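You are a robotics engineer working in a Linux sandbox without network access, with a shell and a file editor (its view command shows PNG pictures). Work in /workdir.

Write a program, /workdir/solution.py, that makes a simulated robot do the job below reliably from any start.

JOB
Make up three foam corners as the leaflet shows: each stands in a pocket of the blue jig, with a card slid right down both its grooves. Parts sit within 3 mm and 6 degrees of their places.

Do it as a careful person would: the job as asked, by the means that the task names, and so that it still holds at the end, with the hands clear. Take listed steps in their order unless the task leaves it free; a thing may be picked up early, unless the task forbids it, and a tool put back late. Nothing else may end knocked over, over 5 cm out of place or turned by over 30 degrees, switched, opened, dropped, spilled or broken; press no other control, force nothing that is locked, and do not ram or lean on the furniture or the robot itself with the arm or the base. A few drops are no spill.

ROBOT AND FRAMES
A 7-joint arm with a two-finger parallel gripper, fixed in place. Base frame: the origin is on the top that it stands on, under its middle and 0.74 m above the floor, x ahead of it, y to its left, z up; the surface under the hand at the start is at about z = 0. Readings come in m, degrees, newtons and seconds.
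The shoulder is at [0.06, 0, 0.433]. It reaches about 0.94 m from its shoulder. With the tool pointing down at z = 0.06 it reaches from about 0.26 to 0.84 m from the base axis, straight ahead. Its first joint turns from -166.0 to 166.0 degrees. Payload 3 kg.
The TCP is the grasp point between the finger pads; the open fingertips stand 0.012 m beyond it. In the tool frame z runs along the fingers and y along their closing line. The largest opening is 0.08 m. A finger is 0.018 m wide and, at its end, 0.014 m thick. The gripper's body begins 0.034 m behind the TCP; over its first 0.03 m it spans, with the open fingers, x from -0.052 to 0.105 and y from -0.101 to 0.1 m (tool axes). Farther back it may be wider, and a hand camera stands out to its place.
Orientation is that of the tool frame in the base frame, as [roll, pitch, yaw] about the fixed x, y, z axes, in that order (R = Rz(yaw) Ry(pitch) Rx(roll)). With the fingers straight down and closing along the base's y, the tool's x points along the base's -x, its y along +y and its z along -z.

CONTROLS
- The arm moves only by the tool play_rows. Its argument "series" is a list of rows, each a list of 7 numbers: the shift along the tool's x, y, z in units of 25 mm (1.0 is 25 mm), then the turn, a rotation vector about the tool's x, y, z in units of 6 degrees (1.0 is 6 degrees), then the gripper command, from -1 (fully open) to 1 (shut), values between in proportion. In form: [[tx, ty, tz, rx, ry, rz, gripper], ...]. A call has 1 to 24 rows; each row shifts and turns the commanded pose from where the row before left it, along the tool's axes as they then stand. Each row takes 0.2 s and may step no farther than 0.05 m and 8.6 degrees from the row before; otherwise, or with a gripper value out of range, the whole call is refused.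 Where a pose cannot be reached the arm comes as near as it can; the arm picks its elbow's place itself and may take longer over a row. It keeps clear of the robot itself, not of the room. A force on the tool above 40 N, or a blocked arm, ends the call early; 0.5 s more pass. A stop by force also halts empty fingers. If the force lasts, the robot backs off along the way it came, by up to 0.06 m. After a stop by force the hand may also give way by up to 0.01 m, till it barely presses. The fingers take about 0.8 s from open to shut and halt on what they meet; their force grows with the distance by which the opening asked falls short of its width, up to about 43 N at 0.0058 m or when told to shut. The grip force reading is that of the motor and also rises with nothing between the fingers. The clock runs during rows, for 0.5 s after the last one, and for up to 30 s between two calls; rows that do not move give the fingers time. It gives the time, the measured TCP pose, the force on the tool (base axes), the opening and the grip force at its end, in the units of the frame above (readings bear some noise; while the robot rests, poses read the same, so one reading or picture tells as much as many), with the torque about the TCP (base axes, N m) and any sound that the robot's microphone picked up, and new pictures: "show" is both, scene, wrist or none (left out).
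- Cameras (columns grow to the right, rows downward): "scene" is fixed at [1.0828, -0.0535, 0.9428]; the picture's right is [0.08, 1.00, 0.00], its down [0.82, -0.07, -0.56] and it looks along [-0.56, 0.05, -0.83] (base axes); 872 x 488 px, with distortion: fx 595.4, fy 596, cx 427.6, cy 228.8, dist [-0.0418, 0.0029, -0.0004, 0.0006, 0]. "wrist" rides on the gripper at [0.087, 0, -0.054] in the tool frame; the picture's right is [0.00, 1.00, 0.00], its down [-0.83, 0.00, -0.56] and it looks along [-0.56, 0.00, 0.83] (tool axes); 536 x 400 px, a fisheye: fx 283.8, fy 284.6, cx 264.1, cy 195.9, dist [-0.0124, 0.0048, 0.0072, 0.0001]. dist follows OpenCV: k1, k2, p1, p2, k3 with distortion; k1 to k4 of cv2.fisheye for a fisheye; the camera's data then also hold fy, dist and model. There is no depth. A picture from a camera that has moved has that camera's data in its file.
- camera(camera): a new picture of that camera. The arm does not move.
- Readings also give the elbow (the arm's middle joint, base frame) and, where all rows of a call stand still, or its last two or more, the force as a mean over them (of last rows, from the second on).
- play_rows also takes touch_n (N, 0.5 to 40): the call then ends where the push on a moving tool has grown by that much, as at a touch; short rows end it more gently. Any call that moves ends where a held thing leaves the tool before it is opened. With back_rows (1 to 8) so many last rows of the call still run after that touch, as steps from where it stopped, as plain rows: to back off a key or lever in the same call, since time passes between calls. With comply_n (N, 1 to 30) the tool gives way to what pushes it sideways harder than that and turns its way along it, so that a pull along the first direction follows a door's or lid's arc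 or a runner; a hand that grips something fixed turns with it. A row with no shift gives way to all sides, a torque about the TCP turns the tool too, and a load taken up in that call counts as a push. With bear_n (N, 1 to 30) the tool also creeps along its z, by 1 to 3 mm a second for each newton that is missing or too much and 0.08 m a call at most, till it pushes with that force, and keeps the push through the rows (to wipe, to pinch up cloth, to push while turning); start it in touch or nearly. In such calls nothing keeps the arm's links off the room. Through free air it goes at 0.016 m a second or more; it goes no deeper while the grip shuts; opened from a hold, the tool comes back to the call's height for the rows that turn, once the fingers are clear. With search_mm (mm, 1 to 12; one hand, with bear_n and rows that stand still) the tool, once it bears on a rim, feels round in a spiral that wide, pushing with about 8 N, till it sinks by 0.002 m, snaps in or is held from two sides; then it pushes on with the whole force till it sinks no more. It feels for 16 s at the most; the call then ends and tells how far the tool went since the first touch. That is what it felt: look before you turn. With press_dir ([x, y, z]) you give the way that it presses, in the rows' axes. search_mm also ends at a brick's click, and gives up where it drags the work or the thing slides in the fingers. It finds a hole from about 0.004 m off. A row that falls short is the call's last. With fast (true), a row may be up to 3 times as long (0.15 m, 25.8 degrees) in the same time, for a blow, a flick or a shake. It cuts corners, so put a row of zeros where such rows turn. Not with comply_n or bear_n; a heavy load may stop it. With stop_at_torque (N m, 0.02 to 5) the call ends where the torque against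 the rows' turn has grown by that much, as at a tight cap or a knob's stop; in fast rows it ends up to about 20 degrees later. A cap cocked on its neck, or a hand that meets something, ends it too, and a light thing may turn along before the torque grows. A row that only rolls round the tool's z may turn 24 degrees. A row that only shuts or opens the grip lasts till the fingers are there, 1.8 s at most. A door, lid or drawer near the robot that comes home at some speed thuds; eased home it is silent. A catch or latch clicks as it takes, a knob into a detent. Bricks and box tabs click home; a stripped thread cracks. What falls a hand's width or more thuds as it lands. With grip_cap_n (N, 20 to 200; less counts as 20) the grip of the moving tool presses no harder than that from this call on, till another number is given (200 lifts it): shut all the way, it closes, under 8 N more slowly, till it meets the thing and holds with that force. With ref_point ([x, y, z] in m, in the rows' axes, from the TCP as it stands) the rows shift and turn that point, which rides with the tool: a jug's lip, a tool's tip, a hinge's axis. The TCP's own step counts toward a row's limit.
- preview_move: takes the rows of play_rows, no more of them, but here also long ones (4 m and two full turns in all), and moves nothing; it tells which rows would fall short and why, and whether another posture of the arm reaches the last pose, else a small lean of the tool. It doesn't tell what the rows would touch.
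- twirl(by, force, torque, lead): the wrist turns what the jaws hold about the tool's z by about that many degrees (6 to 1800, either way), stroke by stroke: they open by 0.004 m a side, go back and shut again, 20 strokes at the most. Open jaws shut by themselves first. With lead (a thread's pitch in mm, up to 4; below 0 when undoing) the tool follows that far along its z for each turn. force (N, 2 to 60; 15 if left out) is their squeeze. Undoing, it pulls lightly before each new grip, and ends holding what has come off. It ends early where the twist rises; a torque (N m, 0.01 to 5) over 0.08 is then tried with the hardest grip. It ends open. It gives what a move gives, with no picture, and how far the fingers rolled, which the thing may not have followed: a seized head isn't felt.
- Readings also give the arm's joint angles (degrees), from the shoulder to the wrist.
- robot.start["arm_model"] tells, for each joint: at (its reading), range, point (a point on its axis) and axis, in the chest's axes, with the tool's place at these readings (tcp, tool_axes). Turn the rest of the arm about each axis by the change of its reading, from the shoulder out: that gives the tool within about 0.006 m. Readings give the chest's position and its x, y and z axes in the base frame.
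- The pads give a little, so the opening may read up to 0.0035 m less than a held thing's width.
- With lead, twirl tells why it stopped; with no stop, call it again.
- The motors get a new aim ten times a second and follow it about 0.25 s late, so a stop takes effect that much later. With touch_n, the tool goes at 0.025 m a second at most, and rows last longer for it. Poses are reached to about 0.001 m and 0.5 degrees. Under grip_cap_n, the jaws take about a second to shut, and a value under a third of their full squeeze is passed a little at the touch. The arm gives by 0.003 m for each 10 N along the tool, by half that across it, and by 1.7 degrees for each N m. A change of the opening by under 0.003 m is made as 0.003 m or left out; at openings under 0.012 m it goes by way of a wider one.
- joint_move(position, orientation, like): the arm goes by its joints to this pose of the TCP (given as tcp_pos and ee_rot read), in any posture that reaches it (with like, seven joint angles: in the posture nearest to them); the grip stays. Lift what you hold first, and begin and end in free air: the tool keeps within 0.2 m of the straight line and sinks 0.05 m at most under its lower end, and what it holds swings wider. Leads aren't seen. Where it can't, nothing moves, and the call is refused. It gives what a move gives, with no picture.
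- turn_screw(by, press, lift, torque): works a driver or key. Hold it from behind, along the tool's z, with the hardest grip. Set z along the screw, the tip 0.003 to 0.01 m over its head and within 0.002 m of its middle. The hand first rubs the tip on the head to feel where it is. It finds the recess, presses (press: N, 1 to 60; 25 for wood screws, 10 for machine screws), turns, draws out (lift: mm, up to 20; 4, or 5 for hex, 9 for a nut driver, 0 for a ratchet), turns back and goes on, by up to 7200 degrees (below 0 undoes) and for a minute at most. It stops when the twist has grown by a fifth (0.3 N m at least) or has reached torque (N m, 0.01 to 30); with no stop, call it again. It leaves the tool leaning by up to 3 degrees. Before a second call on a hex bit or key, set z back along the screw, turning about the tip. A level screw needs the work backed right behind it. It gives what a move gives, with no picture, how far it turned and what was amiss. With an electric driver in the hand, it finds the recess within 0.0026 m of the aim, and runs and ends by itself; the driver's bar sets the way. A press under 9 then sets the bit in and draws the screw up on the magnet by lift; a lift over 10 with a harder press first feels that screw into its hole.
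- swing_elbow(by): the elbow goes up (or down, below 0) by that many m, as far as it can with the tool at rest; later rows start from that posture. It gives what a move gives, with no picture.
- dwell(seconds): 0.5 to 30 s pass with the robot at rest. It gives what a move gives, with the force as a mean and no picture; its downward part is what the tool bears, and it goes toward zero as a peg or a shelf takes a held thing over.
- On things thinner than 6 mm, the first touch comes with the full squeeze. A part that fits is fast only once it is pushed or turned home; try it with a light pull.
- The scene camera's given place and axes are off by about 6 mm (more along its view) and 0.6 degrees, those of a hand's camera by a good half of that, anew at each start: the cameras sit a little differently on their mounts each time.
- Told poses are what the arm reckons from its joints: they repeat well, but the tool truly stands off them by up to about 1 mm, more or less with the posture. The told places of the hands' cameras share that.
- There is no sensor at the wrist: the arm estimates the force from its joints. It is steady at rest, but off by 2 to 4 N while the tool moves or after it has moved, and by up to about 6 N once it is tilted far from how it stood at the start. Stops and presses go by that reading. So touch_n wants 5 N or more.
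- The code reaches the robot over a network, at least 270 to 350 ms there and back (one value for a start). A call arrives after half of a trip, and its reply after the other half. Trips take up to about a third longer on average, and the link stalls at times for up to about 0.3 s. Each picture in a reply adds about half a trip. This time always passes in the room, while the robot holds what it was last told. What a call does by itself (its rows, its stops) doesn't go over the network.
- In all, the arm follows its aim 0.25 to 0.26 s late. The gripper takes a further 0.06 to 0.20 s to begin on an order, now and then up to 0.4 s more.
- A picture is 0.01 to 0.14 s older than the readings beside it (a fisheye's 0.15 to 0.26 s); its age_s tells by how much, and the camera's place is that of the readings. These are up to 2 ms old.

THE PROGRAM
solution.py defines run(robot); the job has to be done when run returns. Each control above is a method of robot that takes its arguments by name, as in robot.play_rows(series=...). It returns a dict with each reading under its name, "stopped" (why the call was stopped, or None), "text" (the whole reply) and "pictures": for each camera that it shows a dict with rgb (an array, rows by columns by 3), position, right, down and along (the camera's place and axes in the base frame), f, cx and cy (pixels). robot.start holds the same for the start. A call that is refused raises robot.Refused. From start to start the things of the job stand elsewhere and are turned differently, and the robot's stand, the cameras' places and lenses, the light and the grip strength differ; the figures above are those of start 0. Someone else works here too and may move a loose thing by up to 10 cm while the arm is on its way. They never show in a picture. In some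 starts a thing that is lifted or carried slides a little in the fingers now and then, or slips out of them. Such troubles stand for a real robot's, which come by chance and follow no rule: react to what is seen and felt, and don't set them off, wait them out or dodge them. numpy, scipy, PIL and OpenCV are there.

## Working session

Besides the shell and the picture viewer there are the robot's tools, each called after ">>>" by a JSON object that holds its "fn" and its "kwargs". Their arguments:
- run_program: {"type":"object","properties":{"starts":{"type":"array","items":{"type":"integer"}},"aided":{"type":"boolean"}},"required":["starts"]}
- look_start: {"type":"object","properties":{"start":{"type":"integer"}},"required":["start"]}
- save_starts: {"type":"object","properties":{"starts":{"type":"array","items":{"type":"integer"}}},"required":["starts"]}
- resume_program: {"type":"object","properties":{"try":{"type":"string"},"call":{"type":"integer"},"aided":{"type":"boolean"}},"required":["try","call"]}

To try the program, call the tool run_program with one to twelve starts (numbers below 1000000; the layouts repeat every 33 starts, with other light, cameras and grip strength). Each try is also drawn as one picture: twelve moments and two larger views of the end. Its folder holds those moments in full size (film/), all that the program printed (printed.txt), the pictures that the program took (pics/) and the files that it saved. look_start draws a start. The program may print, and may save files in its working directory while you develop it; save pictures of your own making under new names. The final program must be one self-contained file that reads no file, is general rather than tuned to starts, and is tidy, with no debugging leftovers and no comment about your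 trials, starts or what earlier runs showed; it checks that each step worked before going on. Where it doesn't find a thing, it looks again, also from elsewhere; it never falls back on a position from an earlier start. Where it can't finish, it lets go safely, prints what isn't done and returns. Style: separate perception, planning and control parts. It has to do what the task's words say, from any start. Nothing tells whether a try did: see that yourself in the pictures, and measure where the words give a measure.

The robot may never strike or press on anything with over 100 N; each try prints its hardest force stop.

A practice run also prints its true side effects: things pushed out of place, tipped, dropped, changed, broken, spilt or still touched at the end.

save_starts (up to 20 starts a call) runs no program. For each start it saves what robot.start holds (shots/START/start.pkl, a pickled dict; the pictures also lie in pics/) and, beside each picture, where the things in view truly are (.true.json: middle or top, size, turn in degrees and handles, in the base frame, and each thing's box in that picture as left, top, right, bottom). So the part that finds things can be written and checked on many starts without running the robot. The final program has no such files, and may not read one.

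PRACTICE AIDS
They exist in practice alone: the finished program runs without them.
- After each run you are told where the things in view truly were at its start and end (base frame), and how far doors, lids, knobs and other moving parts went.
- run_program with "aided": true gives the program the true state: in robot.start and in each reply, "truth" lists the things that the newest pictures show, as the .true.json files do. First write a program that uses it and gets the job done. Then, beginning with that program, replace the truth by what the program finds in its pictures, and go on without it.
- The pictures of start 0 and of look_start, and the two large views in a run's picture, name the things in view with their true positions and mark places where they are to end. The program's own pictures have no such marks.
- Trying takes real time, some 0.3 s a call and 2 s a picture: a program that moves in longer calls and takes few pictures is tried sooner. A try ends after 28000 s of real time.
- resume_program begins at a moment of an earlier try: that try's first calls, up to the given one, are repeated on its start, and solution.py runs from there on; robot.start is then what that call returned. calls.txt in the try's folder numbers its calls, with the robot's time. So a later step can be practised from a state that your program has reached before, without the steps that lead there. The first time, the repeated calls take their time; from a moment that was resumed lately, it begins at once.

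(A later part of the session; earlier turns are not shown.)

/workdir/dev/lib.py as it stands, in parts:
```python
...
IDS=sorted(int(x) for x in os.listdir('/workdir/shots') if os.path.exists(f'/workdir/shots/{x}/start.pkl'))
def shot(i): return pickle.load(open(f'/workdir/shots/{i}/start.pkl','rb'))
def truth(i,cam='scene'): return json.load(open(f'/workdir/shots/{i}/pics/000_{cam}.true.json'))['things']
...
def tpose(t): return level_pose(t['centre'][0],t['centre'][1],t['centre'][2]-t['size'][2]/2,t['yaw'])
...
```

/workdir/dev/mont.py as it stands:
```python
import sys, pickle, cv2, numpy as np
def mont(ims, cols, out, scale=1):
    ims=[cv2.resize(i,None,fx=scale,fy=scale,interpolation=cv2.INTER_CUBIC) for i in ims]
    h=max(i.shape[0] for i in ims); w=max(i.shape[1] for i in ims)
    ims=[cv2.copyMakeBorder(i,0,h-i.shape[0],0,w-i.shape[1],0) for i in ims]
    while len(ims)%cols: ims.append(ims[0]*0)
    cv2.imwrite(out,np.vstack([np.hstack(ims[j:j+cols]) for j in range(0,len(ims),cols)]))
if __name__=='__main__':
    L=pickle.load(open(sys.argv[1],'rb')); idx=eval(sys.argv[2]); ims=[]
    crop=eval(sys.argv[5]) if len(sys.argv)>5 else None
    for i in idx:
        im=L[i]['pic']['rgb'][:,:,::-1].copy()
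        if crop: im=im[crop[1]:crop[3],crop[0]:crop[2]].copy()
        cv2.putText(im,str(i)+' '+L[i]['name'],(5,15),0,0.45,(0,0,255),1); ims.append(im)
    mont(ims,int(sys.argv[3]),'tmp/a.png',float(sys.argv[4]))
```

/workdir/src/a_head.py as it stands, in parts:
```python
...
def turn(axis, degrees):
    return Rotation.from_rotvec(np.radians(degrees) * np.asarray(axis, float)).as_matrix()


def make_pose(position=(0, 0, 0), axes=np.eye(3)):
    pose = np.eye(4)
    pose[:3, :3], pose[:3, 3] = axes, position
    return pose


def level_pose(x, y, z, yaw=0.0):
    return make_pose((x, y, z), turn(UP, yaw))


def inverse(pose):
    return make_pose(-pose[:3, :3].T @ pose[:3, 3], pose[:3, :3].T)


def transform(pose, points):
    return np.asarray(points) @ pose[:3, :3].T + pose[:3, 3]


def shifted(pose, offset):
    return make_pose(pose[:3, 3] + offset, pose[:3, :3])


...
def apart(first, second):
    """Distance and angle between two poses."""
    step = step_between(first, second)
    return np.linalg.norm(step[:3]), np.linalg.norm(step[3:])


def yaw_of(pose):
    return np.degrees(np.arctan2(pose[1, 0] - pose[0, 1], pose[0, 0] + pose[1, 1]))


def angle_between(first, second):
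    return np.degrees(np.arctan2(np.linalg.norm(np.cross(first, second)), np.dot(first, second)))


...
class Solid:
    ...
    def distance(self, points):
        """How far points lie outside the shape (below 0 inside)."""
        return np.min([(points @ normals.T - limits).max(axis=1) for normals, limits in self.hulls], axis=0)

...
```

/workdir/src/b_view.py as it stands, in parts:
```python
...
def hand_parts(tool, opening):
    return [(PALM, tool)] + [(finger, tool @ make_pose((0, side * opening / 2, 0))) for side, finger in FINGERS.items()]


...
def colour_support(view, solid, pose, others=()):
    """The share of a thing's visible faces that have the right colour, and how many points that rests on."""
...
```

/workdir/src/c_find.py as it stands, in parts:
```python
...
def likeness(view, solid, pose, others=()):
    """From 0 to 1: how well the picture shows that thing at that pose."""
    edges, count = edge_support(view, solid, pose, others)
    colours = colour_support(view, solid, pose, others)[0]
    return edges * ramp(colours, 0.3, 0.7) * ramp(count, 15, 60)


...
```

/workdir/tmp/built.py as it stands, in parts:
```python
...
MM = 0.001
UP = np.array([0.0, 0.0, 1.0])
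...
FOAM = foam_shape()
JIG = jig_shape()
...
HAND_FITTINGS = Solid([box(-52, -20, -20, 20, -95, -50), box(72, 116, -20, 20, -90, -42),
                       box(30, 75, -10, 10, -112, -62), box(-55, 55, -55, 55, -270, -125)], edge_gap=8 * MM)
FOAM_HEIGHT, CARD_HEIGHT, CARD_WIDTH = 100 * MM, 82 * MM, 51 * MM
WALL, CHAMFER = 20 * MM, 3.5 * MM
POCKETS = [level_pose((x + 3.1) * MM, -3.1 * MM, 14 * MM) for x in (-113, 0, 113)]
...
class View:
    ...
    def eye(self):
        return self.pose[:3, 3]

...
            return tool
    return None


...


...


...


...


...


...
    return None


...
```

```bash
cd /workdir; ls src dev; wc -l src/*; python3 - <<'EOF'
s=open('src/c_find.py').read()
s=s.replace('''    colours = colour_support(view, solid, pose, others)[0]
    return edges''','''    colours = colour_support(view, solid, pose, others)[0]
    return edges''')
open('src/c_find.py','w').write(s)
EOF
cat > src/d_plan.py <<'EOF'

# ======================================================================================
# Planning
# ======================================================================================

HAND_DOWN = np.diag([-1.0, 1.0, -1.0])
TRAVEL_HEIGHT = 0.19
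FOAM_GRIP_DEPTH, CARD_GRIP_DEPTH = 11 * MM, 8 * MM
FOAM_OPENING, CARD_OPENING = 46 * MM, 22 * MM


class Reach:
    """What the arm can reach, from the arm's own model."""

    def __init__(self, start):
        model = start["arm_model"]
        points, along = np.array(model["point"]), np.array(model["tool_axes"])[2]
        self.shoulder = np.array(start["chest position"]) + points[0] @ np.array(start["chest axes"])
        self.stretch = np.linalg.norm(points[3] - points[0]) + np.linalg.norm(points[4] - points[3])
        hand = np.array(model["tcp"]) - points[4]
        self.hand_length = abs(hand @ along)
        self.wrist_offset = np.sqrt(hand @ hand - self.hand_length ** 2)
        self.roll_range = -np.array(model["range"][6])[::-1]

    def spare(self, tool):
        """How much farther the arm could stretch at this pose of the tool."""
        back = self.shoulder - (tool[:3, 3] - self.hand_length * tool[:3, 2])
        height = back @ tool[:3, 2]
        return self.stretch - np.hypot(height, np.linalg.norm(back - height * tool[:3, 2]) - self.wrist_offset)

    def radius(self, pose):
        return np.linalg.norm((pose[:3, 3] - self.shoulder)[:2])

    def bearing(self, position):
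        return np.degrees(np.arctan2(position[1] - self.shoulder[1], position[0] - self.shoulder[0]))

    def split(self, tool):
        """A tool's turn as its lean from straight down and its heading, counted as the last joint counts it."""
        axis = np.cross(-UP, tool[:3, 2])
        lean = axis / max(np.linalg.norm(axis), 1e-12) * angle_between(-UP, tool[:3, 2])
        upright = make_pose(axes=Rotation.from_rotvec(-lean, degrees=True).as_matrix() @ tool[:3, :3] @ HAND_DOWN)
        middle = self.roll_range.mean() + self.bearing(tool[:3, 3])
        return lean, middle + (yaw_of(upright) - middle + 180) % 360 - 180

    def roll_spare(self, tool):
        """About how many degrees the last joint stands from its nearer stop."""
        roll = self.split(tool)[1] - self.bearing(tool[:3, 3])
        return min(roll - self.roll_range[0], self.roll_range[1] - roll)

    def path(self, start, goal, stride, turn_stride=8.0):
        """Poses along the straight line, the hand turning the way round that keeps its last joint in range."""
        (lean0, yaw0), (lean1, yaw1) = self.split(start), self.split(goal)
        if apart(start, goal)[1] < 20:
            yaw1 = yaw0 + (yaw1 - yaw0 + 180) % 360 - 180
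        swing = np.hypot(np.linalg.norm(lean1 - lean0), yaw1 - yaw0) * 1.1
        count = int(max(1, np.ceil(apart(start, goal)[0] / stride), np.ceil(swing / turn_stride)))
        return [make_pose(start[:3, 3] + part * (goal[:3, 3] - start[:3, 3]),
                          Rotation.from_rotvec(lean0 + part * (lean1 - lean0), degrees=True).as_matrix()
                          @ turn(UP, yaw0 + part * (yaw1 - yaw0)) @ HAND_DOWN)
                for part in np.arange(1, count + 1) / count]


def backed_off(tool, distance):
    return tool @ make_pose((0, 0, -distance))


def at_height(pose, height):
    return shifted(pose, (height - pose[2, 3]) * UP)


def viewpoint(reach, mount, target, heading, distance=0.24):
    """A pose of the tool, high enough to travel, from which the hand's camera looks at a point along a heading."""
    upright = turn(UP, heading) @ HAND_DOWN
    natural = np.degrees(np.arcsin(mount[2, 2]))
    for slope in (60, 50, 42, 35, 28, 22):
        axes = turn(upright[:, 1], slope - natural) @ upright
        sight = axes @ mount[:3, 2]
        tool = make_pose(target - distance * sight - axes @ mount[:3, 3], axes)
        tool = shifted(tool, sight * min(0, TRAVEL_HEIGHT - tool[2, 3]) * 0
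                       - sight * max(0, TRAVEL_HEIGHT - tool[2, 3]) / -sight[2])
        if reach.spare(tool) > 0.015:
            return tool
    return None


def clearance(parts, things):
    """The least gap between some parts and some things, both lists of (shape, pose), and the table."""
    points = np.vstack([transform(pose, np.vstack([solid.edge_points, solid.skin])) for solid, pose in parts])
    points = points[points[:, 2] < 0.16]
    gaps = [points[:, 2].min()] if len(points) else [1.0]
    if len(points):
        gaps += [solid.distance(transform(inverse(pose), points)).min() for solid, pose in things]
    return min(gaps)


def whole_hand(tool, opening):
    return hand_parts(tool, opening) + [(HAND_FITTINGS, tool)]


class Grasp:
    """A pinch on a corner's wall. With a skew the corner swings square to the pads as they shut."""

    def __init__(self, wall, side, along, pitch, skew):
        self.choice = wall, side, along, pitch, skew
        self.pitch, self.skew = pitch, skew
        way = np.array([[1.0, 0, 0], [0, -1.0, 0]][wall])
        point = np.array([[-45, 35, 0], [-35, 45, 0]][wall]) * MM + along * way + (FOAM_HEIGHT - FOAM_GRIP_DEPTH) * UP
        closing = np.cross(-UP, side * way)
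        axes = turn(closing, pitch) @ np.c_[side * way, closing, -UP]
        self.tool = make_pose(point, turn(way, skew) @ axes)
        self.held = inverse(make_pose(point, axes))
        self.cost = abs(pitch) + 2.5 * abs(skew) + 0.4 * abs(along - 56 * MM) / MM + 3 * (side < 0)
        self.upright = abs(pitch) <= 10


GRASPS = sorted((Grasp(*choice) for choice in itertools.product(
    (0, 1), (1, -1), np.array([49, 56, 63]) * MM, range(-45, 46, 5), range(-40, 41, 5))), key=lambda g: g.cost)


def grasp_fits(reach, grasp, foam, things):
    tool = foam @ grasp.tool
    if reach.spare(tool) < 0.007 or reach.roll_spare(tool) < 20:
        return False
    way_in = [backed_off(tool, d) for d in (0, 0.012, 0.024)]
    return (all(clearance(whole_hand(pose, FOAM_OPENING), [(FOAM, foam)]) > 2 * MM for pose in way_in)
            and clearance(whole_hand(np.eye(4), WALL + 3 * MM)[1:3], [(FOAM, grasp.held)]) > -1
            and all(clearance(whole_hand(pose, FOAM_OPENING), things) > 4 * MM for pose in way_in[::2]))


def plan_grasp(reach, foam, seat, things):
    """The best grasp of a corner, and whether it serves to stand it in its seat too; None if there is none."""
    best = None
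    for grasp in GRASPS:
        if best and grasp.cost >= best[0]:
            break
        tool, placing = foam @ grasp.tool, seat @ inverse(grasp.held)
        if reach.spare(tool) < 0.007:
            continue
        direct = grasp.upright and reach.roll_spare(placing) > 20 and reach.spare(placing) > 0.02
        cost = grasp.cost + 0.2 * max(0, 70 - reach.roll_spare(tool)) + 0.5 * max(0, 0.02 - reach.spare(tool)) / MM
        cost += 0.2 * max(0, 70 - reach.roll_spare(placing)) if direct else 30
        if (not best or cost < best[0]) and grasp_fits(reach, grasp, foam, things):
            best = cost, grasp, direct
    return best and best[1:]


def plan_resting_place(reach, foam, held, landmarks, things):
    """A free place within easy reach, among the landmarks, where a held corner can be stood to be taken anew."""
    corners = np.array([pose[:2, 3] for pose in landmarks])
    weights = np.array([w for w in itertools.product(range(7), repeat=len(corners)) if sum(w) == 6]) / 6
    options = []
    for (x, y), swing in itertools.product(weights @ corners, (0, -30, 30, -60, 60)):
        place = level_pose(x, y, 6 * MM, yaw_of(foam) + swing)
        tool = place @ inverse(held)
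        if reach.radius(place) < 0.76 and reach.spare(tool) > 0.02 and reach.roll_spare(tool) > 20:
            options.append((apart(place, foam)[0] + abs(swing) * MM, place, tool))
    for _, place, tool in sorted(options, key=lambda option: option[0]):
        if (clearance([(FOAM, shifted(place, 0.03 * UP))], things) > 25 * MM - 1e-9 or not things) \
                and all(solid.distance(transform(inverse(pose) @ place, FOAM.corners)).min() > 0.025
                        for solid, pose in things) \
                and clearance(whole_hand(tool, FOAM_OPENING), things) > 6 * MM:
            return place
    return None


def card_grasps(card):
    """The two poses of the tool that pinch a card's top, and the card turned so that its x points to the camera."""
    for flip in (0, 180):
        facing = card @ level_pose(0, 0, 0, flip)
        yield facing @ make_pose((0, 0, CARD_HEIGHT - CARD_GRIP_DEPTH), np.diag([1.0, -1.0, -1.0])), facing


def roomiest(reach, options):
    """Of (tool pose, ...) options, the one that leaves the last joint the most room."""
    return max(options, key=lambda option: reach.roll_spare(option[0]))

EOF
python3 - <<'EOF'
s=open('/workdir/src/d_plan.py').read()
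s=s.replace('''        tool = shifted(tool, sight * min(0, TRAVEL_HEIGHT - tool[2, 3]) * 0
                       - sight * max(0, TRAVEL_HEIGHT - tool[2, 3]) / -sight[2])''','''        tool = shifted(tool, sight * max(0, TRAVEL_HEIGHT - tool[2, 3]) / sight[2])''')
s=s.replace('''            and clearance(whole_hand(np.eye(4), WALL + 3 * MM)[1:3], [(FOAM, grasp.held)]) > -1
''','''            and clearance(whole_hand(foam @ inverse(grasp.held), WALL + 3 * MM), [(FOAM, foam)]) > 1 * MM
''')
s=s.replace('''        if (clearance([(FOAM, shifted(place, 0.03 * UP))], things) > 25 * MM - 1e-9 or not things) \\
                and all(solid.distance(transform(inverse(pose) @ place, FOAM.corners)).min() > 0.025
                        for solid, pose in things) \\
                and clearance(whole_hand(tool, FOAM_OPENING), things) > 6 * MM:
''','''        if gap([(FOAM, place)], things) > 25 * MM and clearance(whole_hand(tool, FOAM_OPENING), things) > 6 * MM:
''')
a=s.index('def clearance('); b=s.index('def whole_hand')
s=s[:a]+'''def low_points(parts):
    points = np.vstack([transform(pose, np.vstack([solid.edge_points, solid.skin])) for solid, pose in parts])
    return points[points[:, 2] < max(0.16, points[:, 2].min() + MM)]


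def gap(parts, things):
    """The least gap between some parts and some things, both lists of (shape, pose)."""
    points = low_points(parts)
    return min([solid.distance(transform(inverse(pose), points)).min() for solid, pose in things], default=1.0)


def clearance(parts, things):
    """The least gap between some parts and the things or the table."""
    return min(gap(parts, things), low_points(parts)[:, 2].min() - 6 * MM)


'''+s[b:]
open('/workdir/src/d_plan.py','w').write(s)
EOF
cat > dev/tplan.py <<'EOF'
exec(open('dev/lib.py').read())
import time
for i in IDS:
    d=shot(i); R=Reach(d); T=truth(i); jig=[tpose(t) for t in T if t['name']=='corner jig'][0]
    F=sorted([tpose(t) for t in T if t['name']=='grooved foam corner'],key=R.radius); s=f'{i:2d}'; t0=time.time()
    for k,f in enumerate(F):
        things=[(FOAM,p) for p in F[k+1:]]+[(JIG,jig)]
        g=plan_grasp(R,f,jig@POCKETS[k],things)
        if not g: s+=' | NONE'; continue
        c=g[0].choice; s+=' | w%d s%2d u%d p%3d k%3d %s sp%.0f'%(c[0],c[1],c[2]*1e3,c[3],c[4],'D' if g[1] else 'R',R.spare(f@g[0].tool)*1e3)
        if not g[1]:
            p=plan_resting_place(R,f,g[0].held,F+[jig],things); s+=' rest'+('NONE' if p is None else '%.0f'%(apart(p,f)[0]*1e3))
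    print(s,'%.1fs'%(time.time()-t0))
print(vars(R))
EOF
python3 dev/tplan.py
```

```text
dev:
base.py
colours.py
exp1.py
exp2.py
exp3.py
fitgeo.py
geo.py
lib.py
mont.py
reach.py
t1.py
t2.py
t3.py
tfind.py
wb.py

src:
a_head.py
b_view.py
c_find.py
  217 src/a_head.py
  225 src/b_view.py
  192 src/c_find.py
  634 total
 0 | w1 s 1 u56 p  0 k  0 D sp156 | w1 s 1 u56 p  0 k  0 D sp116 | w0 s 1 u56 p  0 k  0 D sp32 0.0s
 1 | w0 s 1 u56 p  0 k  0 D sp161 | w0 s 1 u56 p  0 k  0 D sp94 | w1 s 1 u56 p  0 k  0 D sp62 0.0s
 2 | w1 s 1 u56 p  0 k  0 D sp152 | w1 s 1 u56 p  0 k  0 D sp32 | w1 s 1 u56 p  0 k  0 D sp27 0.0s
 4 | w0 s 1 u56 p  0 k  0 D sp145 | w1 s-1 u56 p  0 k  0 D sp77 | w0 s 1 u56 p -5 k  0 D sp9 0.0s
 5 | w0 s 1 u56 p  0 k  0 D sp39 | w0 s 1 u63 p-10 k  0 D sp7 | w1 s-1 u56 p  0 k 20 D sp13 0.0s
 6 | w0 s 1 u56 p  0 k  0 D sp95 | w1 s-1 u56 p  0 k  0 D sp49 | w0 s 1 u56 p-35 k  0 R sp8 rest131 0.1s
 7 | w0 s 1 u56 p  0 k  0 D sp41 | w0 s 1 u63 p-10 k  0 D sp9 | w1 s-1 u56 p  0 k 20 D sp13 0.0s
 8 | w0 s 1 u56 p  0 k  0 D sp73 | w0 s 1 u56 p  0 k  0 D sp19 | w1 s 1 u63 p-20 k  0 R sp15 rest107 0.1s
 9 | w1 s 1 u56 p  0 k  0 D sp104 | w0 s-1 u56 p  0 k  0 D sp51 | w1 s 1 u56 p-30 k  0 R sp7 rest128 0.1s
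10 | w0 s 1 u56 p  0 k  0 D sp129 | w0 s 1 u56 p  0 k  0 D sp64 | w1 s 1 u56 p  0 k  0 D sp47 0.0s
11 | w1 s 1 u56 p  0 k  0 D sp53 | w0 s-1 u56 p  5 k  0 D sp16 | w1 s 1 u49 p 10 k 15 D sp8 0.1s
12 | w0 s-1 u56 p  0 k  0 D sp74 | w0 s 1 u63 p-25 k  0 R sp9 rest142 | NONE 0.2s
13 | w0 s 1 u56 p  0 k  0 D sp107 | w0 s 1 u56 p  0 k  0 D sp32 | w0 s 1 u56 p  0 k  0 D sp43 0.0s
14 | w0 s 1 u56 p  0 k  0 D sp84 | w0 s-1 u56 p  0 k  0 D sp27 | w0 s-1 u56 p  0 k-10 D sp10 0.0s
15 | w0 s 1 u56 p  0 k  0 D sp48 | w0 s 1 u56 p-10 k  0 D sp16 | w0 s-1 u49 p-10 k -5 D sp11 0.0s
16 | w1 s 1 u56 p  0 k  0 D sp52 | w1 s 1 u56 p-35 k-20 R sp7 rest131 | w0 s-1 u56 p  0 k-20 D sp7 0.2s
17 | w0 s 1 u56 p  0 k  0 D sp38 | w1 s 1 u63 p-20 k  0 R sp17 rest131 | w1 s 1 u56 p-35 k-20 R sp8 rest121 0.2s
18 | w0 s 1 u56 p  0 k  0 D sp99 | w1 s 1 u56 p  0 k  0 D sp30 | w0 s 1 u56 p  0 k  0 D sp27 0.0s
19 | w1 s 1 u56 p  0 k  0 D sp65 | w0 s-1 u49 p -5 k -5 D sp9 | w0 s-1 u63 p 10 k  0 D sp7 0.0s
20 | w0 s 1 u56 p  0 k  0 D sp54 | w0 s 1 u63 p-10 k  0 D sp20 | w1 s-1 u49 p  0 k  5 D sp8 0.0s
21 | w0 s 1 u56 p  0 k  0 D sp108 | w0 s 1 u56 p  0 k  0 D sp31 | w0 s 1 u56 p-10 k  0 D sp8 0.0s
22 | w1 s 1 u56 p  0 k  0 D sp60 | w0 s-1 u56 p-10 k -5 D sp9 | w0 s 1 u56 p-20 k  0 R sp15 rest105 0.1s
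23 | w0 s 1 u56 p  0 k  0 D sp49 | w0 s 1 u63 p-25 k  0 R sp12 rest123 | w0 s-1 u49 p-10 k-25 D sp9 0.1s
24 | w0 s 1 u56 p  0 k  0 D sp101 | w0 s 1 u63 p-10 k  5 D sp10 | w0 s-1 u63 p 10 k-15 D sp9 0.1s
25 | w1 s 1 u56 p  0 k  0 D sp84 | w0 s-1 u63 p 10 k  0 D sp20 | w0 s-1 u63 p  5 k  0 D sp9 0.0s
26 | w0 s 1 u56 p  0 k  0 D sp85 | w1 s-1 u49 p  0 k 20 D sp8 | w1 s-1 u56 p  0 k 25 D sp11 0.1s
27 | w0 s 1 u56 p  0 k  0 D sp101 | w1 s-1 u56 p  0 k  0 D sp25 | w1 s 1 u56 p-35 k  0 R sp11 rest103 0.1s
28 | w0 s 1 u56 p  0 k  0 D sp38 | w0 s 1 u63 p-10 k  0 D sp7 | w1 s 1 u63 p-20 k  0 R sp20 rest146 0.1s
29 | w0 s 1 u56 p  0 k  0 D sp84 | w0 s-1 u56 p  0 k  0 D sp27 | w0 s 1 u56 p  0 k  0 D sp18 0.0s
30 | w0 s 1 u56 p  0 k  0 D sp135 | w0 s 1 u56 p  0 k  0 D sp46 | w0 s 1 u56 p  0 k  0 D sp70 0.0s
31 | w0 s 1 u56 p  0 k  0 D sp101 | w0 s 1 u56 p  0 k  0 D sp31 | w0 s 1 u56 p  0 k  0 D sp22 0.0s
32 | w1 s 1 u56 p  0 k  0 D sp147 | w0 s-1 u56 p  0 k  0 D sp113 | w1 s 1 u56 p-10 k  0 D sp18 0.0s
36 | w0 s 1 u56 p  0 k  0 D sp63 | w0 s 1 u63 p -5 k  0 D sp19 | w1 s 1 u56 p-20 k  0 R sp19 rest95 0.1s
{'shoulder': array([ 0.06, -0.  ,  0.43]), 'stretch': np.float64(0.7193541361128051), 'hand_length': np.float64(0.20702767000000002), 'wrist_offset': np.float64(0.08802200778425301), 'roll_range': array([-119.,  209.])}
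```

```bash
cd /workdir && ls -la . src dev && cat src/a_head.py
```

```text
.:
total 44
drwxr-xr-x  9 agent agent 4096 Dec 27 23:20 .
drwxr-xr-x 22 root  root  4096 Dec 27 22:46 ..
drwxr-xr-x  2 agent agent 4096 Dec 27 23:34 dev
drwxr-xr-x  2 agent agent 4096 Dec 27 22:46 pics
drwxr-xr-x  6 agent agent 4096 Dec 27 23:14 runs
drwxr-xr-x 35 agent agent 4096 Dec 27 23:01 shots
-rw-r--r--  1 agent agent 4238 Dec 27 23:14 solution.py
drwxr-xr-x  2 agent agent 4096 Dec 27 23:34 src
drwxr-xr-x  3 agent agent 4096 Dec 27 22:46 start0
drwxr-xr-x  2 agent agent 4096 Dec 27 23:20 tmp

dev:
total 76
drwxr-xr-x 2 agent agent 4096 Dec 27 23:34 .
drwxr-xr-x 9 agent agent 4096 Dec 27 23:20 ..
-rw-r--r-- 1 agent agent 2919 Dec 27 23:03 base.py
-rw-r--r-- 1 agent agent 1406 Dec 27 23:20 colours.py
-rw-r--r-- 1 agent agent  942 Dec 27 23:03 exp1.py
-rw-r--r-- 1 agent agent 2507 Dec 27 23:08 exp2.py
-rw-r--r-- 1 agent agent 1319 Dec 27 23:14 exp3.py
-rw-r--r-- 1 agent agent 4151 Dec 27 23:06 fitgeo.py
-rw-r--r-- 1 agent agent 3080 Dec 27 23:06 geo.py
-rw-r--r-- 1 agent agent 1410 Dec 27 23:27 lib.py
-rw-r--r-- 1 agent agent  877 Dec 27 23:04 mont.py
-rw-r--r-- 1 agent agent 1648 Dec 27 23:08 reach.py
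-rw-r--r-- 1 agent agent  554 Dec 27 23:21 t1.py
-rw-r--r-- 1 agent agent  351 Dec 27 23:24 t2.py
-rw-r--r-- 1 agent agent 1145 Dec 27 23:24 t3.py
-rw-r--r-- 1 agent agent  844 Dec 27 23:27 tfind.py
-rw-r--r-- 1 agent agent  784 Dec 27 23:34 tplan.py
-rw-r--r-- 1 agent agent 1600 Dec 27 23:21 wb.py

src:
total 60
drwxr-xr-x 2 agent agent  4096 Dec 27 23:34 .
drwxr-xr-x 9 agent agent  4096 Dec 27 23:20 ..
-rw-r--r-- 1 agent agent  9432 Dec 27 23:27 a_head.py
-rw-r--r-- 1 agent agent 12333 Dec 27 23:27 b_view.py
-rw-r--r-- 1 agent agent  9868 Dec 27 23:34 c_find.py
-rw-r--r-- 1 agent agent  8585 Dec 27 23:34 d_plan.py
"""Make up three foam corners: stand each in a pocket of the jig and slide a card down both grooves.

The file has five parts: the shapes of the things, perception, planning, control, and the job's steps.
Lengths are in metres, angles in degrees, and a pose is a 4 x 4 matrix in the base frame.
"""
import itertools

import cv2
import numpy as np
from scipy.spatial.transform import Rotation

MM = 0.001
UP = np.array([0.0, 0.0, 1.0])


class Trouble(Exception):
    """A step of the job could not be done."""


# ======================================================================================
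# Poses and shapes
# ======================================================================================

def turn(axis, degrees):
    return Rotation.from_rotvec(np.radians(degrees) * np.asarray(axis, float)).as_matrix()


def make_pose(position=(0, 0, 0), axes=np.eye(3)):
    pose = np.eye(4)
    pose[:3, :3], pose[:3, 3] = axes, position
    return pose


def level_pose(x, y, z, yaw=0.0):
    return make_pose((x, y, z), turn(UP, yaw))


def inverse(pose):
    return make_pose(-pose[:3, :3].T @ pose[:3, 3], pose[:3, :3].T)


def transform(pose, points):
    return np.asarray(points) @ pose[:3, :3].T + pose[:3, 3]


def shifted(pose, offset):
    return make_pose(pose[:3, 3] + offset, pose[:3, :3])


def step_pose(step):
    """The pose of a step [x, y, z, rotation vector in degrees]."""
    return make_pose(step[:3], Rotation.from_rotvec(step[3:], degrees=True).as_matrix())


def step_between(first, second):
    """The step, in the axes of the first pose, that leads to the second."""
    change = inverse(first) @ second
    return np.r_[change[:3, 3], Rotation.from_matrix(change[:3, :3]).as_rotvec(degrees=True)]


def apart(first, second):
    """Distance and angle between two poses."""
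    step = step_between(first, second)
    return np.linalg.norm(step[:3]), np.linalg.norm(step[3:])


def yaw_of(pose):
    return np.degrees(np.arctan2(pose[1, 0] - pose[0, 1], pose[0, 0] + pose[1, 1]))


def angle_between(first, second):
    return np.degrees(np.arctan2(np.linalg.norm(np.cross(first, second)), np.dot(first, second)))


def unit(vectors):
    return vectors / np.linalg.norm(vectors, axis=-1, keepdims=True)


def prism(outline, low, high):
    """An upright convex prism from measures in millimetres, its outline made anticlockwise."""
    outline = np.array(outline, float) * MM
    following = np.roll(outline, -1, axis=0)
    if np.sum(outline[:, 0] * following[:, 1] - outline[:, 1] * following[:, 0]) < 0:
        outline = outline[::-1]
    return outline, low * MM, high * MM


def box(x0, x1, y0, y1, z0, z1):
    return prism([(x0, y0), (x1, y0), (x1, y1), (x0, y1)], z0, z1)


class Solid:
    """A rigid shape made of prisms, with points along its outer edges and over its faces."""

    def __init__(self, prisms, colours=None, edge_gap=3 * MM, skin_gap=8 * MM):
        self.prisms = prisms
        self.hulls = [self._planes(*p) for p in prisms]
        self.corners = np.array([[*xy, z] for outline, *levels in prisms for xy in outline for z in levels])
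        self.middle = (self.corners.min(axis=0) + self.corners.max(axis=0)) / 2
        self.edge_points, self.edge_ways, self.edge_faces = self._edges(edge_gap)
        self.skin, self.skin_normals, owners = self._skin(skin_gap)
        self.skin_colours = np.array(colours or [""] * len(prisms))[owners]

    @staticmethod
    def _planes(outline, low, high):
        sides = np.roll(outline, -1, axis=0) - outline
        normals = unit(np.c_[sides[:, 1], -sides[:, 0], np.zeros(len(sides))])
        return np.vstack([normals, UP, -UP]), np.r_[(normals[:, :2] * outline).sum(axis=1), high, -low]

    def _edges(self, gap):
        found = []
        for (outline, low, high), (normals, _) in zip(self.prisms, self.hulls):
            for i, (a, b) in enumerate(zip(outline, np.roll(outline, -1, axis=0))):
                for start, end, other in (([*a, high], [*b, high], UP), ([*a, low], [*b, low], -UP),
                                          ([*a, low], [*a, high], normals[(i - 1) % len(outline)])):
                    span = np.subtract(end, start)
                    count = max(1, round(np.linalg.norm(span) / gap))
                    found += [(start + span * (k + 0.5) / count, unit(span), normals[i], other)
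                              for k in range(count)]
        points, ways, first, second = (np.array(column) for column in zip(*found))
        free = np.ones(len(points), bool)
        for one, other in ((first, second), (second, first)):
            free &= self.distance(points + 0.3 * MM * one - 0.1 * MM * other) > 0
        return points[free], ways[free], np.stack([first, second], axis=1)[free]

    def _skin(self, gap):
        def spread(length):
            count = max(1, round(length / gap))
            return (np.arange(count) + 0.5) / count * length

        found = []
        for owner, ((outline, low, high), (normals, limits)) in enumerate(zip(self.prisms, self.hulls)):
            for a, b, normal in zip(outline, np.roll(outline, -1, axis=0), normals):
                found += [([*(a + unit(b - a) * s), low + h], normal, owner)
                          for s in spread(np.linalg.norm(b - a)) for h in spread(high - low)]
            axes = np.array([unit(outline[1] - outline[0]), -normals[0, :2]])
            flat = outline @ axes.T
            for offset in itertools.product(*(spread(size) for size in np.ptp(flat, axis=0))):
                xy = (flat.min(axis=0) + offset) @ axes
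                if np.all(normals[:-2, :2] @ xy < limits[:-2]):
                    found += [([*xy, high], UP, owner), ([*xy, low], -UP, owner)]
        points, normals, owners = (np.array(column) for column in zip(*found))
        free = self.distance(points + 0.3 * MM * normals) > 0
        return points[free], normals[free], owners[free]

    def distance(self, points):
        """How far points lie outside the shape (below 0 inside)."""
        return np.min([(points @ normals.T - limits).max(axis=1) for normals, limits in self.hulls], axis=0)

    def hides(self, points, eye, margin=-0.05 * MM):
        """Which points the shape, grown by the margin, hides from the eye."""
        hidden = np.zeros(len(points), bool)
        sight = eye - points
        for normals, limits in self.hulls:
            rate = sight @ normals.T
            rate[np.abs(rate) < 1e-12] = 1e-12
            crossing = (limits + margin - points @ normals.T) / rate
            enter = np.where(rate < 0, crossing, 0).max(axis=1)
            leave = np.where(rate > 0, crossing, 1).min(axis=1)
            hidden |= np.maximum(enter, 0) < np.minimum(leave, 1)
        return hidden


def foam_shape():
    """Origin under the middle; wall 0 runs along x at +y, wall 1 along y at -x."""
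    def from_apex(outline, low, high):
        return prism([(u - 45, 45 - v) for u, v in outline], low, high)

    def block(u0, u1, v0, v1, low, high):
        return from_apex([(u0, v0), (u1, v0), (u1, v1), (u0, v1)], low, high)

    wall_and_lip = [(0, 90, 0, 20, 0, 100), (84, 90, 20, 24.8, 18, 92), (76, 90, 24.8, 29.5, 18, 92)]
    prisms = [block(*b) for b in wall_and_lip] + [block(*b[2:4], *b[:2], *b[4:]) for b in wall_and_lip]
    prisms += [block(20, 30, 20, 30, 18, 92), block(24.8, 36, 24.8, 36, 18, 92),
               from_apex([(0, 0), (90, 0), (90, 29.5), (29.5, 90), (0, 90)], 0, 18)]
    return Solid(prisms, ["white"] * len(prisms))


def jig_shape():
    prisms = [box(-172.5, 172.5, -60, 60, 0, 14)]
    along, across = unit(np.array([1.0, 1.0])), unit(np.array([1.0, -1.0]))
    for x in (-113, 0, 113):
        bar = [np.array([x, 0]) + along * a + across * b
               for a, b in ((-30.5, 27.4), (30.5, 27.4), (30.5, 34.4), (-30.5, 34.4))]
        prisms += [box(x - 50.7, x - 43.7, -44.3, 42.7, 14, 30), box(x - 42.7, x + 44.3, 43.7, 50.7, 14, 30),
                   prism(bar, 14, 26)]
    return Solid(prisms, ["blue"] + ["wood"] * 9, edge_gap=4 * MM)


def stand_shape():
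    prisms = [box(-85, 85, -85, 85, 0, 6)]
    for x, y in itertools.product((-42, 42), (-55, 0, 55)):
        prisms += [box(x - 19, x + 19, y + side * 1.4, y + side * 6.4, 6, 24) for side in (-1, 1)]
    return Solid(prisms, ["wood"] * len(prisms), edge_gap=4 * MM)


def finger_shape(side):
    """One finger in the tool's frame, with the jaws shut."""
    return Solid([box(-9, 9, 0, side * 14, -10, 12), box(-10, 10, side * 4, side * 20, -20, -10),
                  box(-11, 11, side * 8, side * 27, -36, -20)], edge_gap=5 * MM)


FOAM = foam_shape()
JIG = jig_shape()
STAND = stand_shape()
CARD = Solid([box(-25.5, 25.5, -1, 1, 0, 82)], ["kraft"])
FINGERS = {side: finger_shape(side) for side in (-1, 1)}
PALM = Solid([box(-21, 21, -101, 101, -60, -34), box(-32, 32, -103, 103, -125, -60)], edge_gap=8 * MM)
HAND_FITTINGS = Solid([box(-52, -20, -20, 20, -95, -50), box(72, 116, -20, 20, -90, -42),
                       box(30, 75, -10, 10, -112, -62), box(-55, 55, -55, 55, -270, -125)], edge_gap=8 * MM)

FOAM_HEIGHT, CARD_HEIGHT, CARD_WIDTH = 100 * MM, 82 * MM, 51 * MM
WALL, CHAMFER = 20 * MM, 3.5 * MM
POCKETS = [level_pose((x + 3.1) * MM, -3.1 * MM, 14 * MM) for x in (-113, 0, 113)]
GROOVES = [level_pose(12 * MM, 22.6 * MM, 18 * MM), level_pose(-22.6 * MM, -12 * MM, 18 * MM, 90)]
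SLOTS = [level_pose(x * MM, y * MM, 6 * MM) for x, y in itertools.product((-42, 42), (-55, 0, 55))]
```

```bash
cd /workdir && cat src/b_view.py
```

```text
# ======================================================================================
# Perception
# ======================================================================================

def ramp(values, low, high):
    return np.clip((values - low) / (high - low), 0, 1)


def colour_cast(rgb):
    """The camera's tint: the logarithms of red, green and blue over green, where things are about grey."""
    levels = np.log(np.asarray(rgb, np.float32)[::3, ::3].reshape(-1, 3) + 4)
    tints = (levels - levels[:, 1:2])[(levels[:, 1] > np.log(50)) & (levels.max(axis=1) < np.log(250))]
    grey = (np.abs(tints[:, 0] - tints[:, 2] - 0.08) < 0.25) & (np.abs(tints.sum(axis=1) + 0.04) < 0.13)
    return np.median(tints[grey], axis=0) if grey.sum() > 20 else np.zeros(3, np.float32)


def camera_pose(picture):
    axes = np.array([picture["right"], picture["down"], picture["along"]], float).T
    return make_pose(picture["position"], Rotation.from_matrix(axes).as_matrix())


class View:
    """One picture with its camera: where that is told to be, and where it is with its mount's error."""

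    def __init__(self, picture, cast, told, mount_error=np.eye(4), tool=None, opening=0.0):
        self.cast, self.told, self.pose = cast, told, told @ mount_error
        self.focal = np.array([picture["f"], picture.get("fy", picture["f"])])
        self.centre = np.array([picture["cx"], picture["cy"]])
        self.dist = np.r_[picture.get("dist", []), np.zeros(5)]
        self.fisheye = picture.get("model") == "fisheye"
        self.image = cv2.GaussianBlur(np.asarray(picture["rgb"], np.float32), (0, 0), 0.7)
        self.tool = tool
        self.hand = [] if tool is None else hand_parts(tool, opening)
        self._colours = self._edge_maps = None

    @property
    def eye(self):
        return self.pose[:3, 3]

    def project(self, points, pose=None):
        """Pixels of points, for the camera's own pose or another."""
        pose = self.pose if pose is None else pose
        local = (points - pose[:3, 3]) @ pose[:3, :3]
        flat, depth, k = local[..., :2], local[..., 2], self.dist
        if self.fisheye:
            radius = np.linalg.norm(flat, axis=-1) + 1e-12
            angle = np.minimum(np.arctan2(radius, depth), 1.5)
            a2 = angle ** 2
            flat = flat * (angle * (1 + a2 * (k[0] + a2 * (k[1] + a2 * (k[2] + a2 * k[3])))) / radius)[..., None]
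        else:
            x, y = np.moveaxis(np.clip(flat / np.maximum(depth, 1e-6)[..., None], -1.3, 1.3), -1, 0)
            r2 = x * x + y * y
            scale = 1 + r2 * (k[0] + r2 * (k[1] + r2 * k[4]))
            flat = np.stack([x * scale + 2 * k[2] * x * y + k[3] * (r2 + 2 * x * x),
                             y * scale + 2 * k[3] * x * y + k[2] * (r2 + 2 * y * y)], axis=-1)
        return flat * self.focal + self.centre

    def frames(self, pixels, border=5):
        size = np.array(self.image.shape[1::-1])
        inside = np.all((pixels > border) & (pixels < size - 1 - border), axis=-1)
        if self.fisheye:
            inside &= np.linalg.norm(pixels - self.centre, axis=-1) < 1.05 * self.focal[0]
        return inside

    def sees(self, points, others=()):
        """Which points are in the picture and hidden neither by the hand nor by the other things."""
        seen = self.frames(self.project(points))
        for things, margin in ((self.hand, 2 * MM), (others, 0.3 * MM)):
            for solid, pose in things:
                back = inverse(pose)
                seen[seen] = ~solid.hides(transform(back, points[seen]), transform(back, self.eye), margin)
        return seen

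    def sample(self, image, pixels, method=cv2.INTER_LINEAR):
        grid = np.atleast_2d(pixels[..., 0]).astype(np.float32), np.atleast_2d(pixels[..., 1]).astype(np.float32)
        if not grid[0].size:
            return np.zeros(pixels.shape[:-1] + image.shape[2:], np.float32)
        return cv2.remap(image, *grid, method).reshape(pixels.shape[:-1] + image.shape[2:])

    def colour(self, name):
        """A map, from 0 to 1, of how much each pixel looks like that material."""
        if self._colours is None:
            red, green, blue = np.moveaxis(np.log(self.image + 4) - self.cast, -1, 0)
            warmth, greenness = red - blue, green - red
            wood = ramp(warmth, 0.1, 0.22) * ramp(-greenness, -0.05, 0.0)
            white = (ramp(-np.abs(warmth + 0.04), -0.28, -0.18) * ramp(-greenness, -0.13, -0.07)
                     * ramp(green, np.log(30), np.log(55)))
            self._colours = {"blue": ramp(blue - green, 0.12, 0.24) * ramp(-warmth, 0.25, 0.4),
                             "wood": wood, "kraft": wood * ramp(warmth, 0.5, 0.7), "white": white,
                             "table": ramp(greenness, 0.06, 0.11) * ramp(green - blue, -0.08, -0.02)}
        return self._colours[name]

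    def edge_maps(self):
        """For eight directions, how clearly each pixel lies on an edge that crosses that direction."""
        if self._edge_maps is None:
            dx, dy = (cv2.Sobel(self.image, cv2.CV_32F, *order, scale=1 / 8) for order in ((1, 0), (0, 1)))
            maps = []
            for angle in np.arange(8) * np.pi / 8:
                c, s = float(np.cos(angle)), float(np.sin(angle))
                across, along = np.linalg.norm(c * dx + s * dy, axis=2), np.linalg.norm(c * dy - s * dx, axis=2)
                strength = np.maximum(across - 1.2 * along - 0.7, 0)
                maps.append(cv2.GaussianBlur(strength / (strength + 6), (0, 0), 1.0))
            self._edge_maps = np.array(maps)
        return self._edge_maps

    def nearest_edges(self, pixels, normals, span):
        """Offset along the normal, and strength, of the likeliest edge within the span of each pixel."""
        steps = np.arange(-span - 1, span + 1.01, 0.5)
        line = pixels[:, None] + steps[:, None] * normals[:, None]
        sideways = (normals[:, ::-1] * [-1, 1])[:, None]
        profile = sum(self.sample(self.image, line + k * sideways, cv2.INTER_CUBIC) for k in (-1.2, 0, 1.2)) / 3
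        slope = np.linalg.norm(profile[:, 2:] - profile[:, :-2], axis=2)
        before, at, after = slope[:, :-2], slope[:, 1:-1], slope[:, 2:]
        merit = np.where((at >= before) & (at > after), np.sqrt(at) * np.exp(-(steps[2:-2] / span) ** 2), 0)
        best = np.arange(len(pixels)), merit.argmax(axis=1)
        bend = np.minimum(before[best] - 2 * at[best] + after[best], -1e-6)
        offsets = steps[2:-2][best[1]] + np.clip(0.25 * (before[best] - after[best]) / bend, -0.5, 0.5)
        return offsets, np.where(merit[best] > 0, at[best], 0)


def hand_parts(tool, opening):
    return [(PALM, tool)] + [(finger, tool @ make_pose((0, side * opening / 2, 0))) for side, finger in FINGERS.items()]


def visible_edges(view, solid, pose, others=()):
    """Edge points of a thing that the view shows (in the thing's frame), their pixels and normals."""
    eye = transform(inverse(pose), view.eye)
    facing = np.einsum("nij,nj->ni", solid.edge_faces, unit(eye - solid.edge_points)) > 0
    keep = facing.sum(axis=1) == 1 if solid is CARD else facing.any(axis=1)
    keep[keep] = ~solid.hides(solid.edge_points[keep], eye)
    keep[keep] = view.sees(transform(pose, solid.edge_points[keep]), others)
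    points = solid.edge_points[keep]
    pixels = view.project(transform(pose, points))
    tangents = view.project(transform(pose, points + MM * solid.edge_ways[keep])) - pixels
    scale = view.focal[0] * MM / np.linalg.norm(points - eye, axis=1)
    long = np.linalg.norm(tangents, axis=1) > 0.2 * scale
    return points[long], pixels[long], unit(tangents[long])[:, ::-1] * [-1, 1]


def edge_support(view, solid, pose, others=()):
    """The share of a thing's visible edges that the picture bears out, and how many points that rests on."""
    _, pixels, normals = visible_edges(view, solid, pose, others)
    offsets, strengths = view.nearest_edges(pixels, normals, 2.0)
    return np.sum((np.abs(offsets) < 1.0) & (strengths > 3)) / max(len(pixels), 1), len(pixels)


def colour_support(view, solid, pose, others=()):
    """The share of a thing's visible faces that have the right colour, and how many points that rests on."""
    eye = transform(inverse(pose), view.eye)
    keep = np.sum(solid.skin_normals * unit(eye - solid.skin), axis=1) > 0.15
    keep[keep] = ~solid.hides(solid.skin[keep], eye)
    keep[keep] = view.sees(transform(pose, solid.skin[keep]), others)
    pixels, names = view.project(transform(pose, solid.skin[keep])), solid.skin_colours[keep]
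    total = sum(view.sample(view.colour(name), pixels[names == name]).sum() for name in set(names))
    return total / max(len(names), 1), len(names)


def fit_edges(views, solid, guess, doubt, others=(), spans=(4, 3, 2, 2), mount_doubt=None, prior=None):
    """Fit a thing's pose, and if asked the camera's mount error, to the edges in some views.

    The doubt is how far the pose may lie from the prior (or the guess): six figures, in the thing's axes.
    """
    prior = guess if prior is None else prior
    doubts = np.r_[doubt, [] if mount_doubt is None else mount_doubt]
    mount = step_between(views[0].told, views[0].pose)
    values = np.r_[step_between(prior, guess), [] if mount_doubt is None else mount] / doubts

    def unpack(scaled):
        full = scaled * doubts
        return prior @ step_pose(full[:6]), step_pose(full[6:] if len(full) > 6 else mount)

    for span in spans:
        pose, error = unpack(values)
        matches = []
        for view in views:
            if mount_doubt is not None:
                view.pose = view.told @ error
            points, pixels, normals = visible_edges(view, solid, pose, others)
            offsets, strengths = view.nearest_edges(pixels, normals, span)
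            weights = ramp(strengths, 2, 14)
            matches.append((view, points, pixels + offsets[:, None] * normals, normals, weights))

        def misses(scaled):
            pose, error = unpack(scaled)
            return np.concatenate([
                ((view.project(transform(pose, points), view.pose if mount_doubt is None else view.told @ error)
                  - targets) * normals).sum(axis=1) for view, points, targets, normals, _ in matches])

        trust = np.concatenate([match[4] for match in matches])
        base = misses(values)
        slopes = np.array([(misses(values + 1e-3 * e) - base) / 1e-3 for e in np.eye(len(values))]).T
        change = np.zeros(len(values))
        for _ in range(6):
            weights = 0.3 * trust / (1 + ((base + slopes @ change) / (span / 4)) ** 2)
            change = -np.linalg.solve((slopes.T * weights) @ slopes + np.eye(len(values)),
                                      slopes.T @ (weights * base) + values)
        values = values + change
    return unpack(values)


def search_nearby(view, solid, guess, ranges, others=(), pivot=np.eye(4), count=3):
    """The best few poses on a grid round a guess. Ranges: {axis of the pivot frame, 0 to 5: (extent, step)}."""
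    points, _, normals = visible_edges(view, solid, guess, others)
    if len(points) < 10:
        return [guess]
    every = max(1, len(points) // 200)
    points = transform(inverse(pivot), points[::every])
    bins = np.round(np.arctan2(normals[::every, 1], normals[::every, 0]) * 8 / np.pi).astype(int) % 8
    ticks = [np.arange(-round(e / s), round(e / s) + 1) * s for e, s in (ranges.get(i, (0, 1)) for i in range(6))]
    steps = np.array(list(itertools.product(*ticks)), float)
    maps, scores = view.edge_maps(), []
    for part in np.array_split(steps, len(steps) // 500 + 1):
        turned = Rotation.from_rotvec(part[:, 3:], degrees=True).as_matrix() @ points.T
        pixels = view.project(transform(guess @ pivot, turned.transpose(0, 2, 1) + part[:, None, :3]))
        columns, rows = (np.clip(np.round(pixels[..., i]).astype(int), 0, maps.shape[2 - i] - 1) for i in (0, 1))
        scores.append(maps[bins, rows, columns].mean(axis=1))
    scores, grain = np.concatenate(scores), np.array([ranges.get(i, (0, 1))[1] for i in range(6)])
    best = []
    while len(best) < count and scores.max() > 0:
        step = steps[scores.argmax()]
        best.append(guess @ pivot @ step_pose(step) @ inverse(pivot))
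        scores[np.all(np.abs(steps - step) < 2.5 * grain, axis=1)] = 0
    return best or [guess]
```

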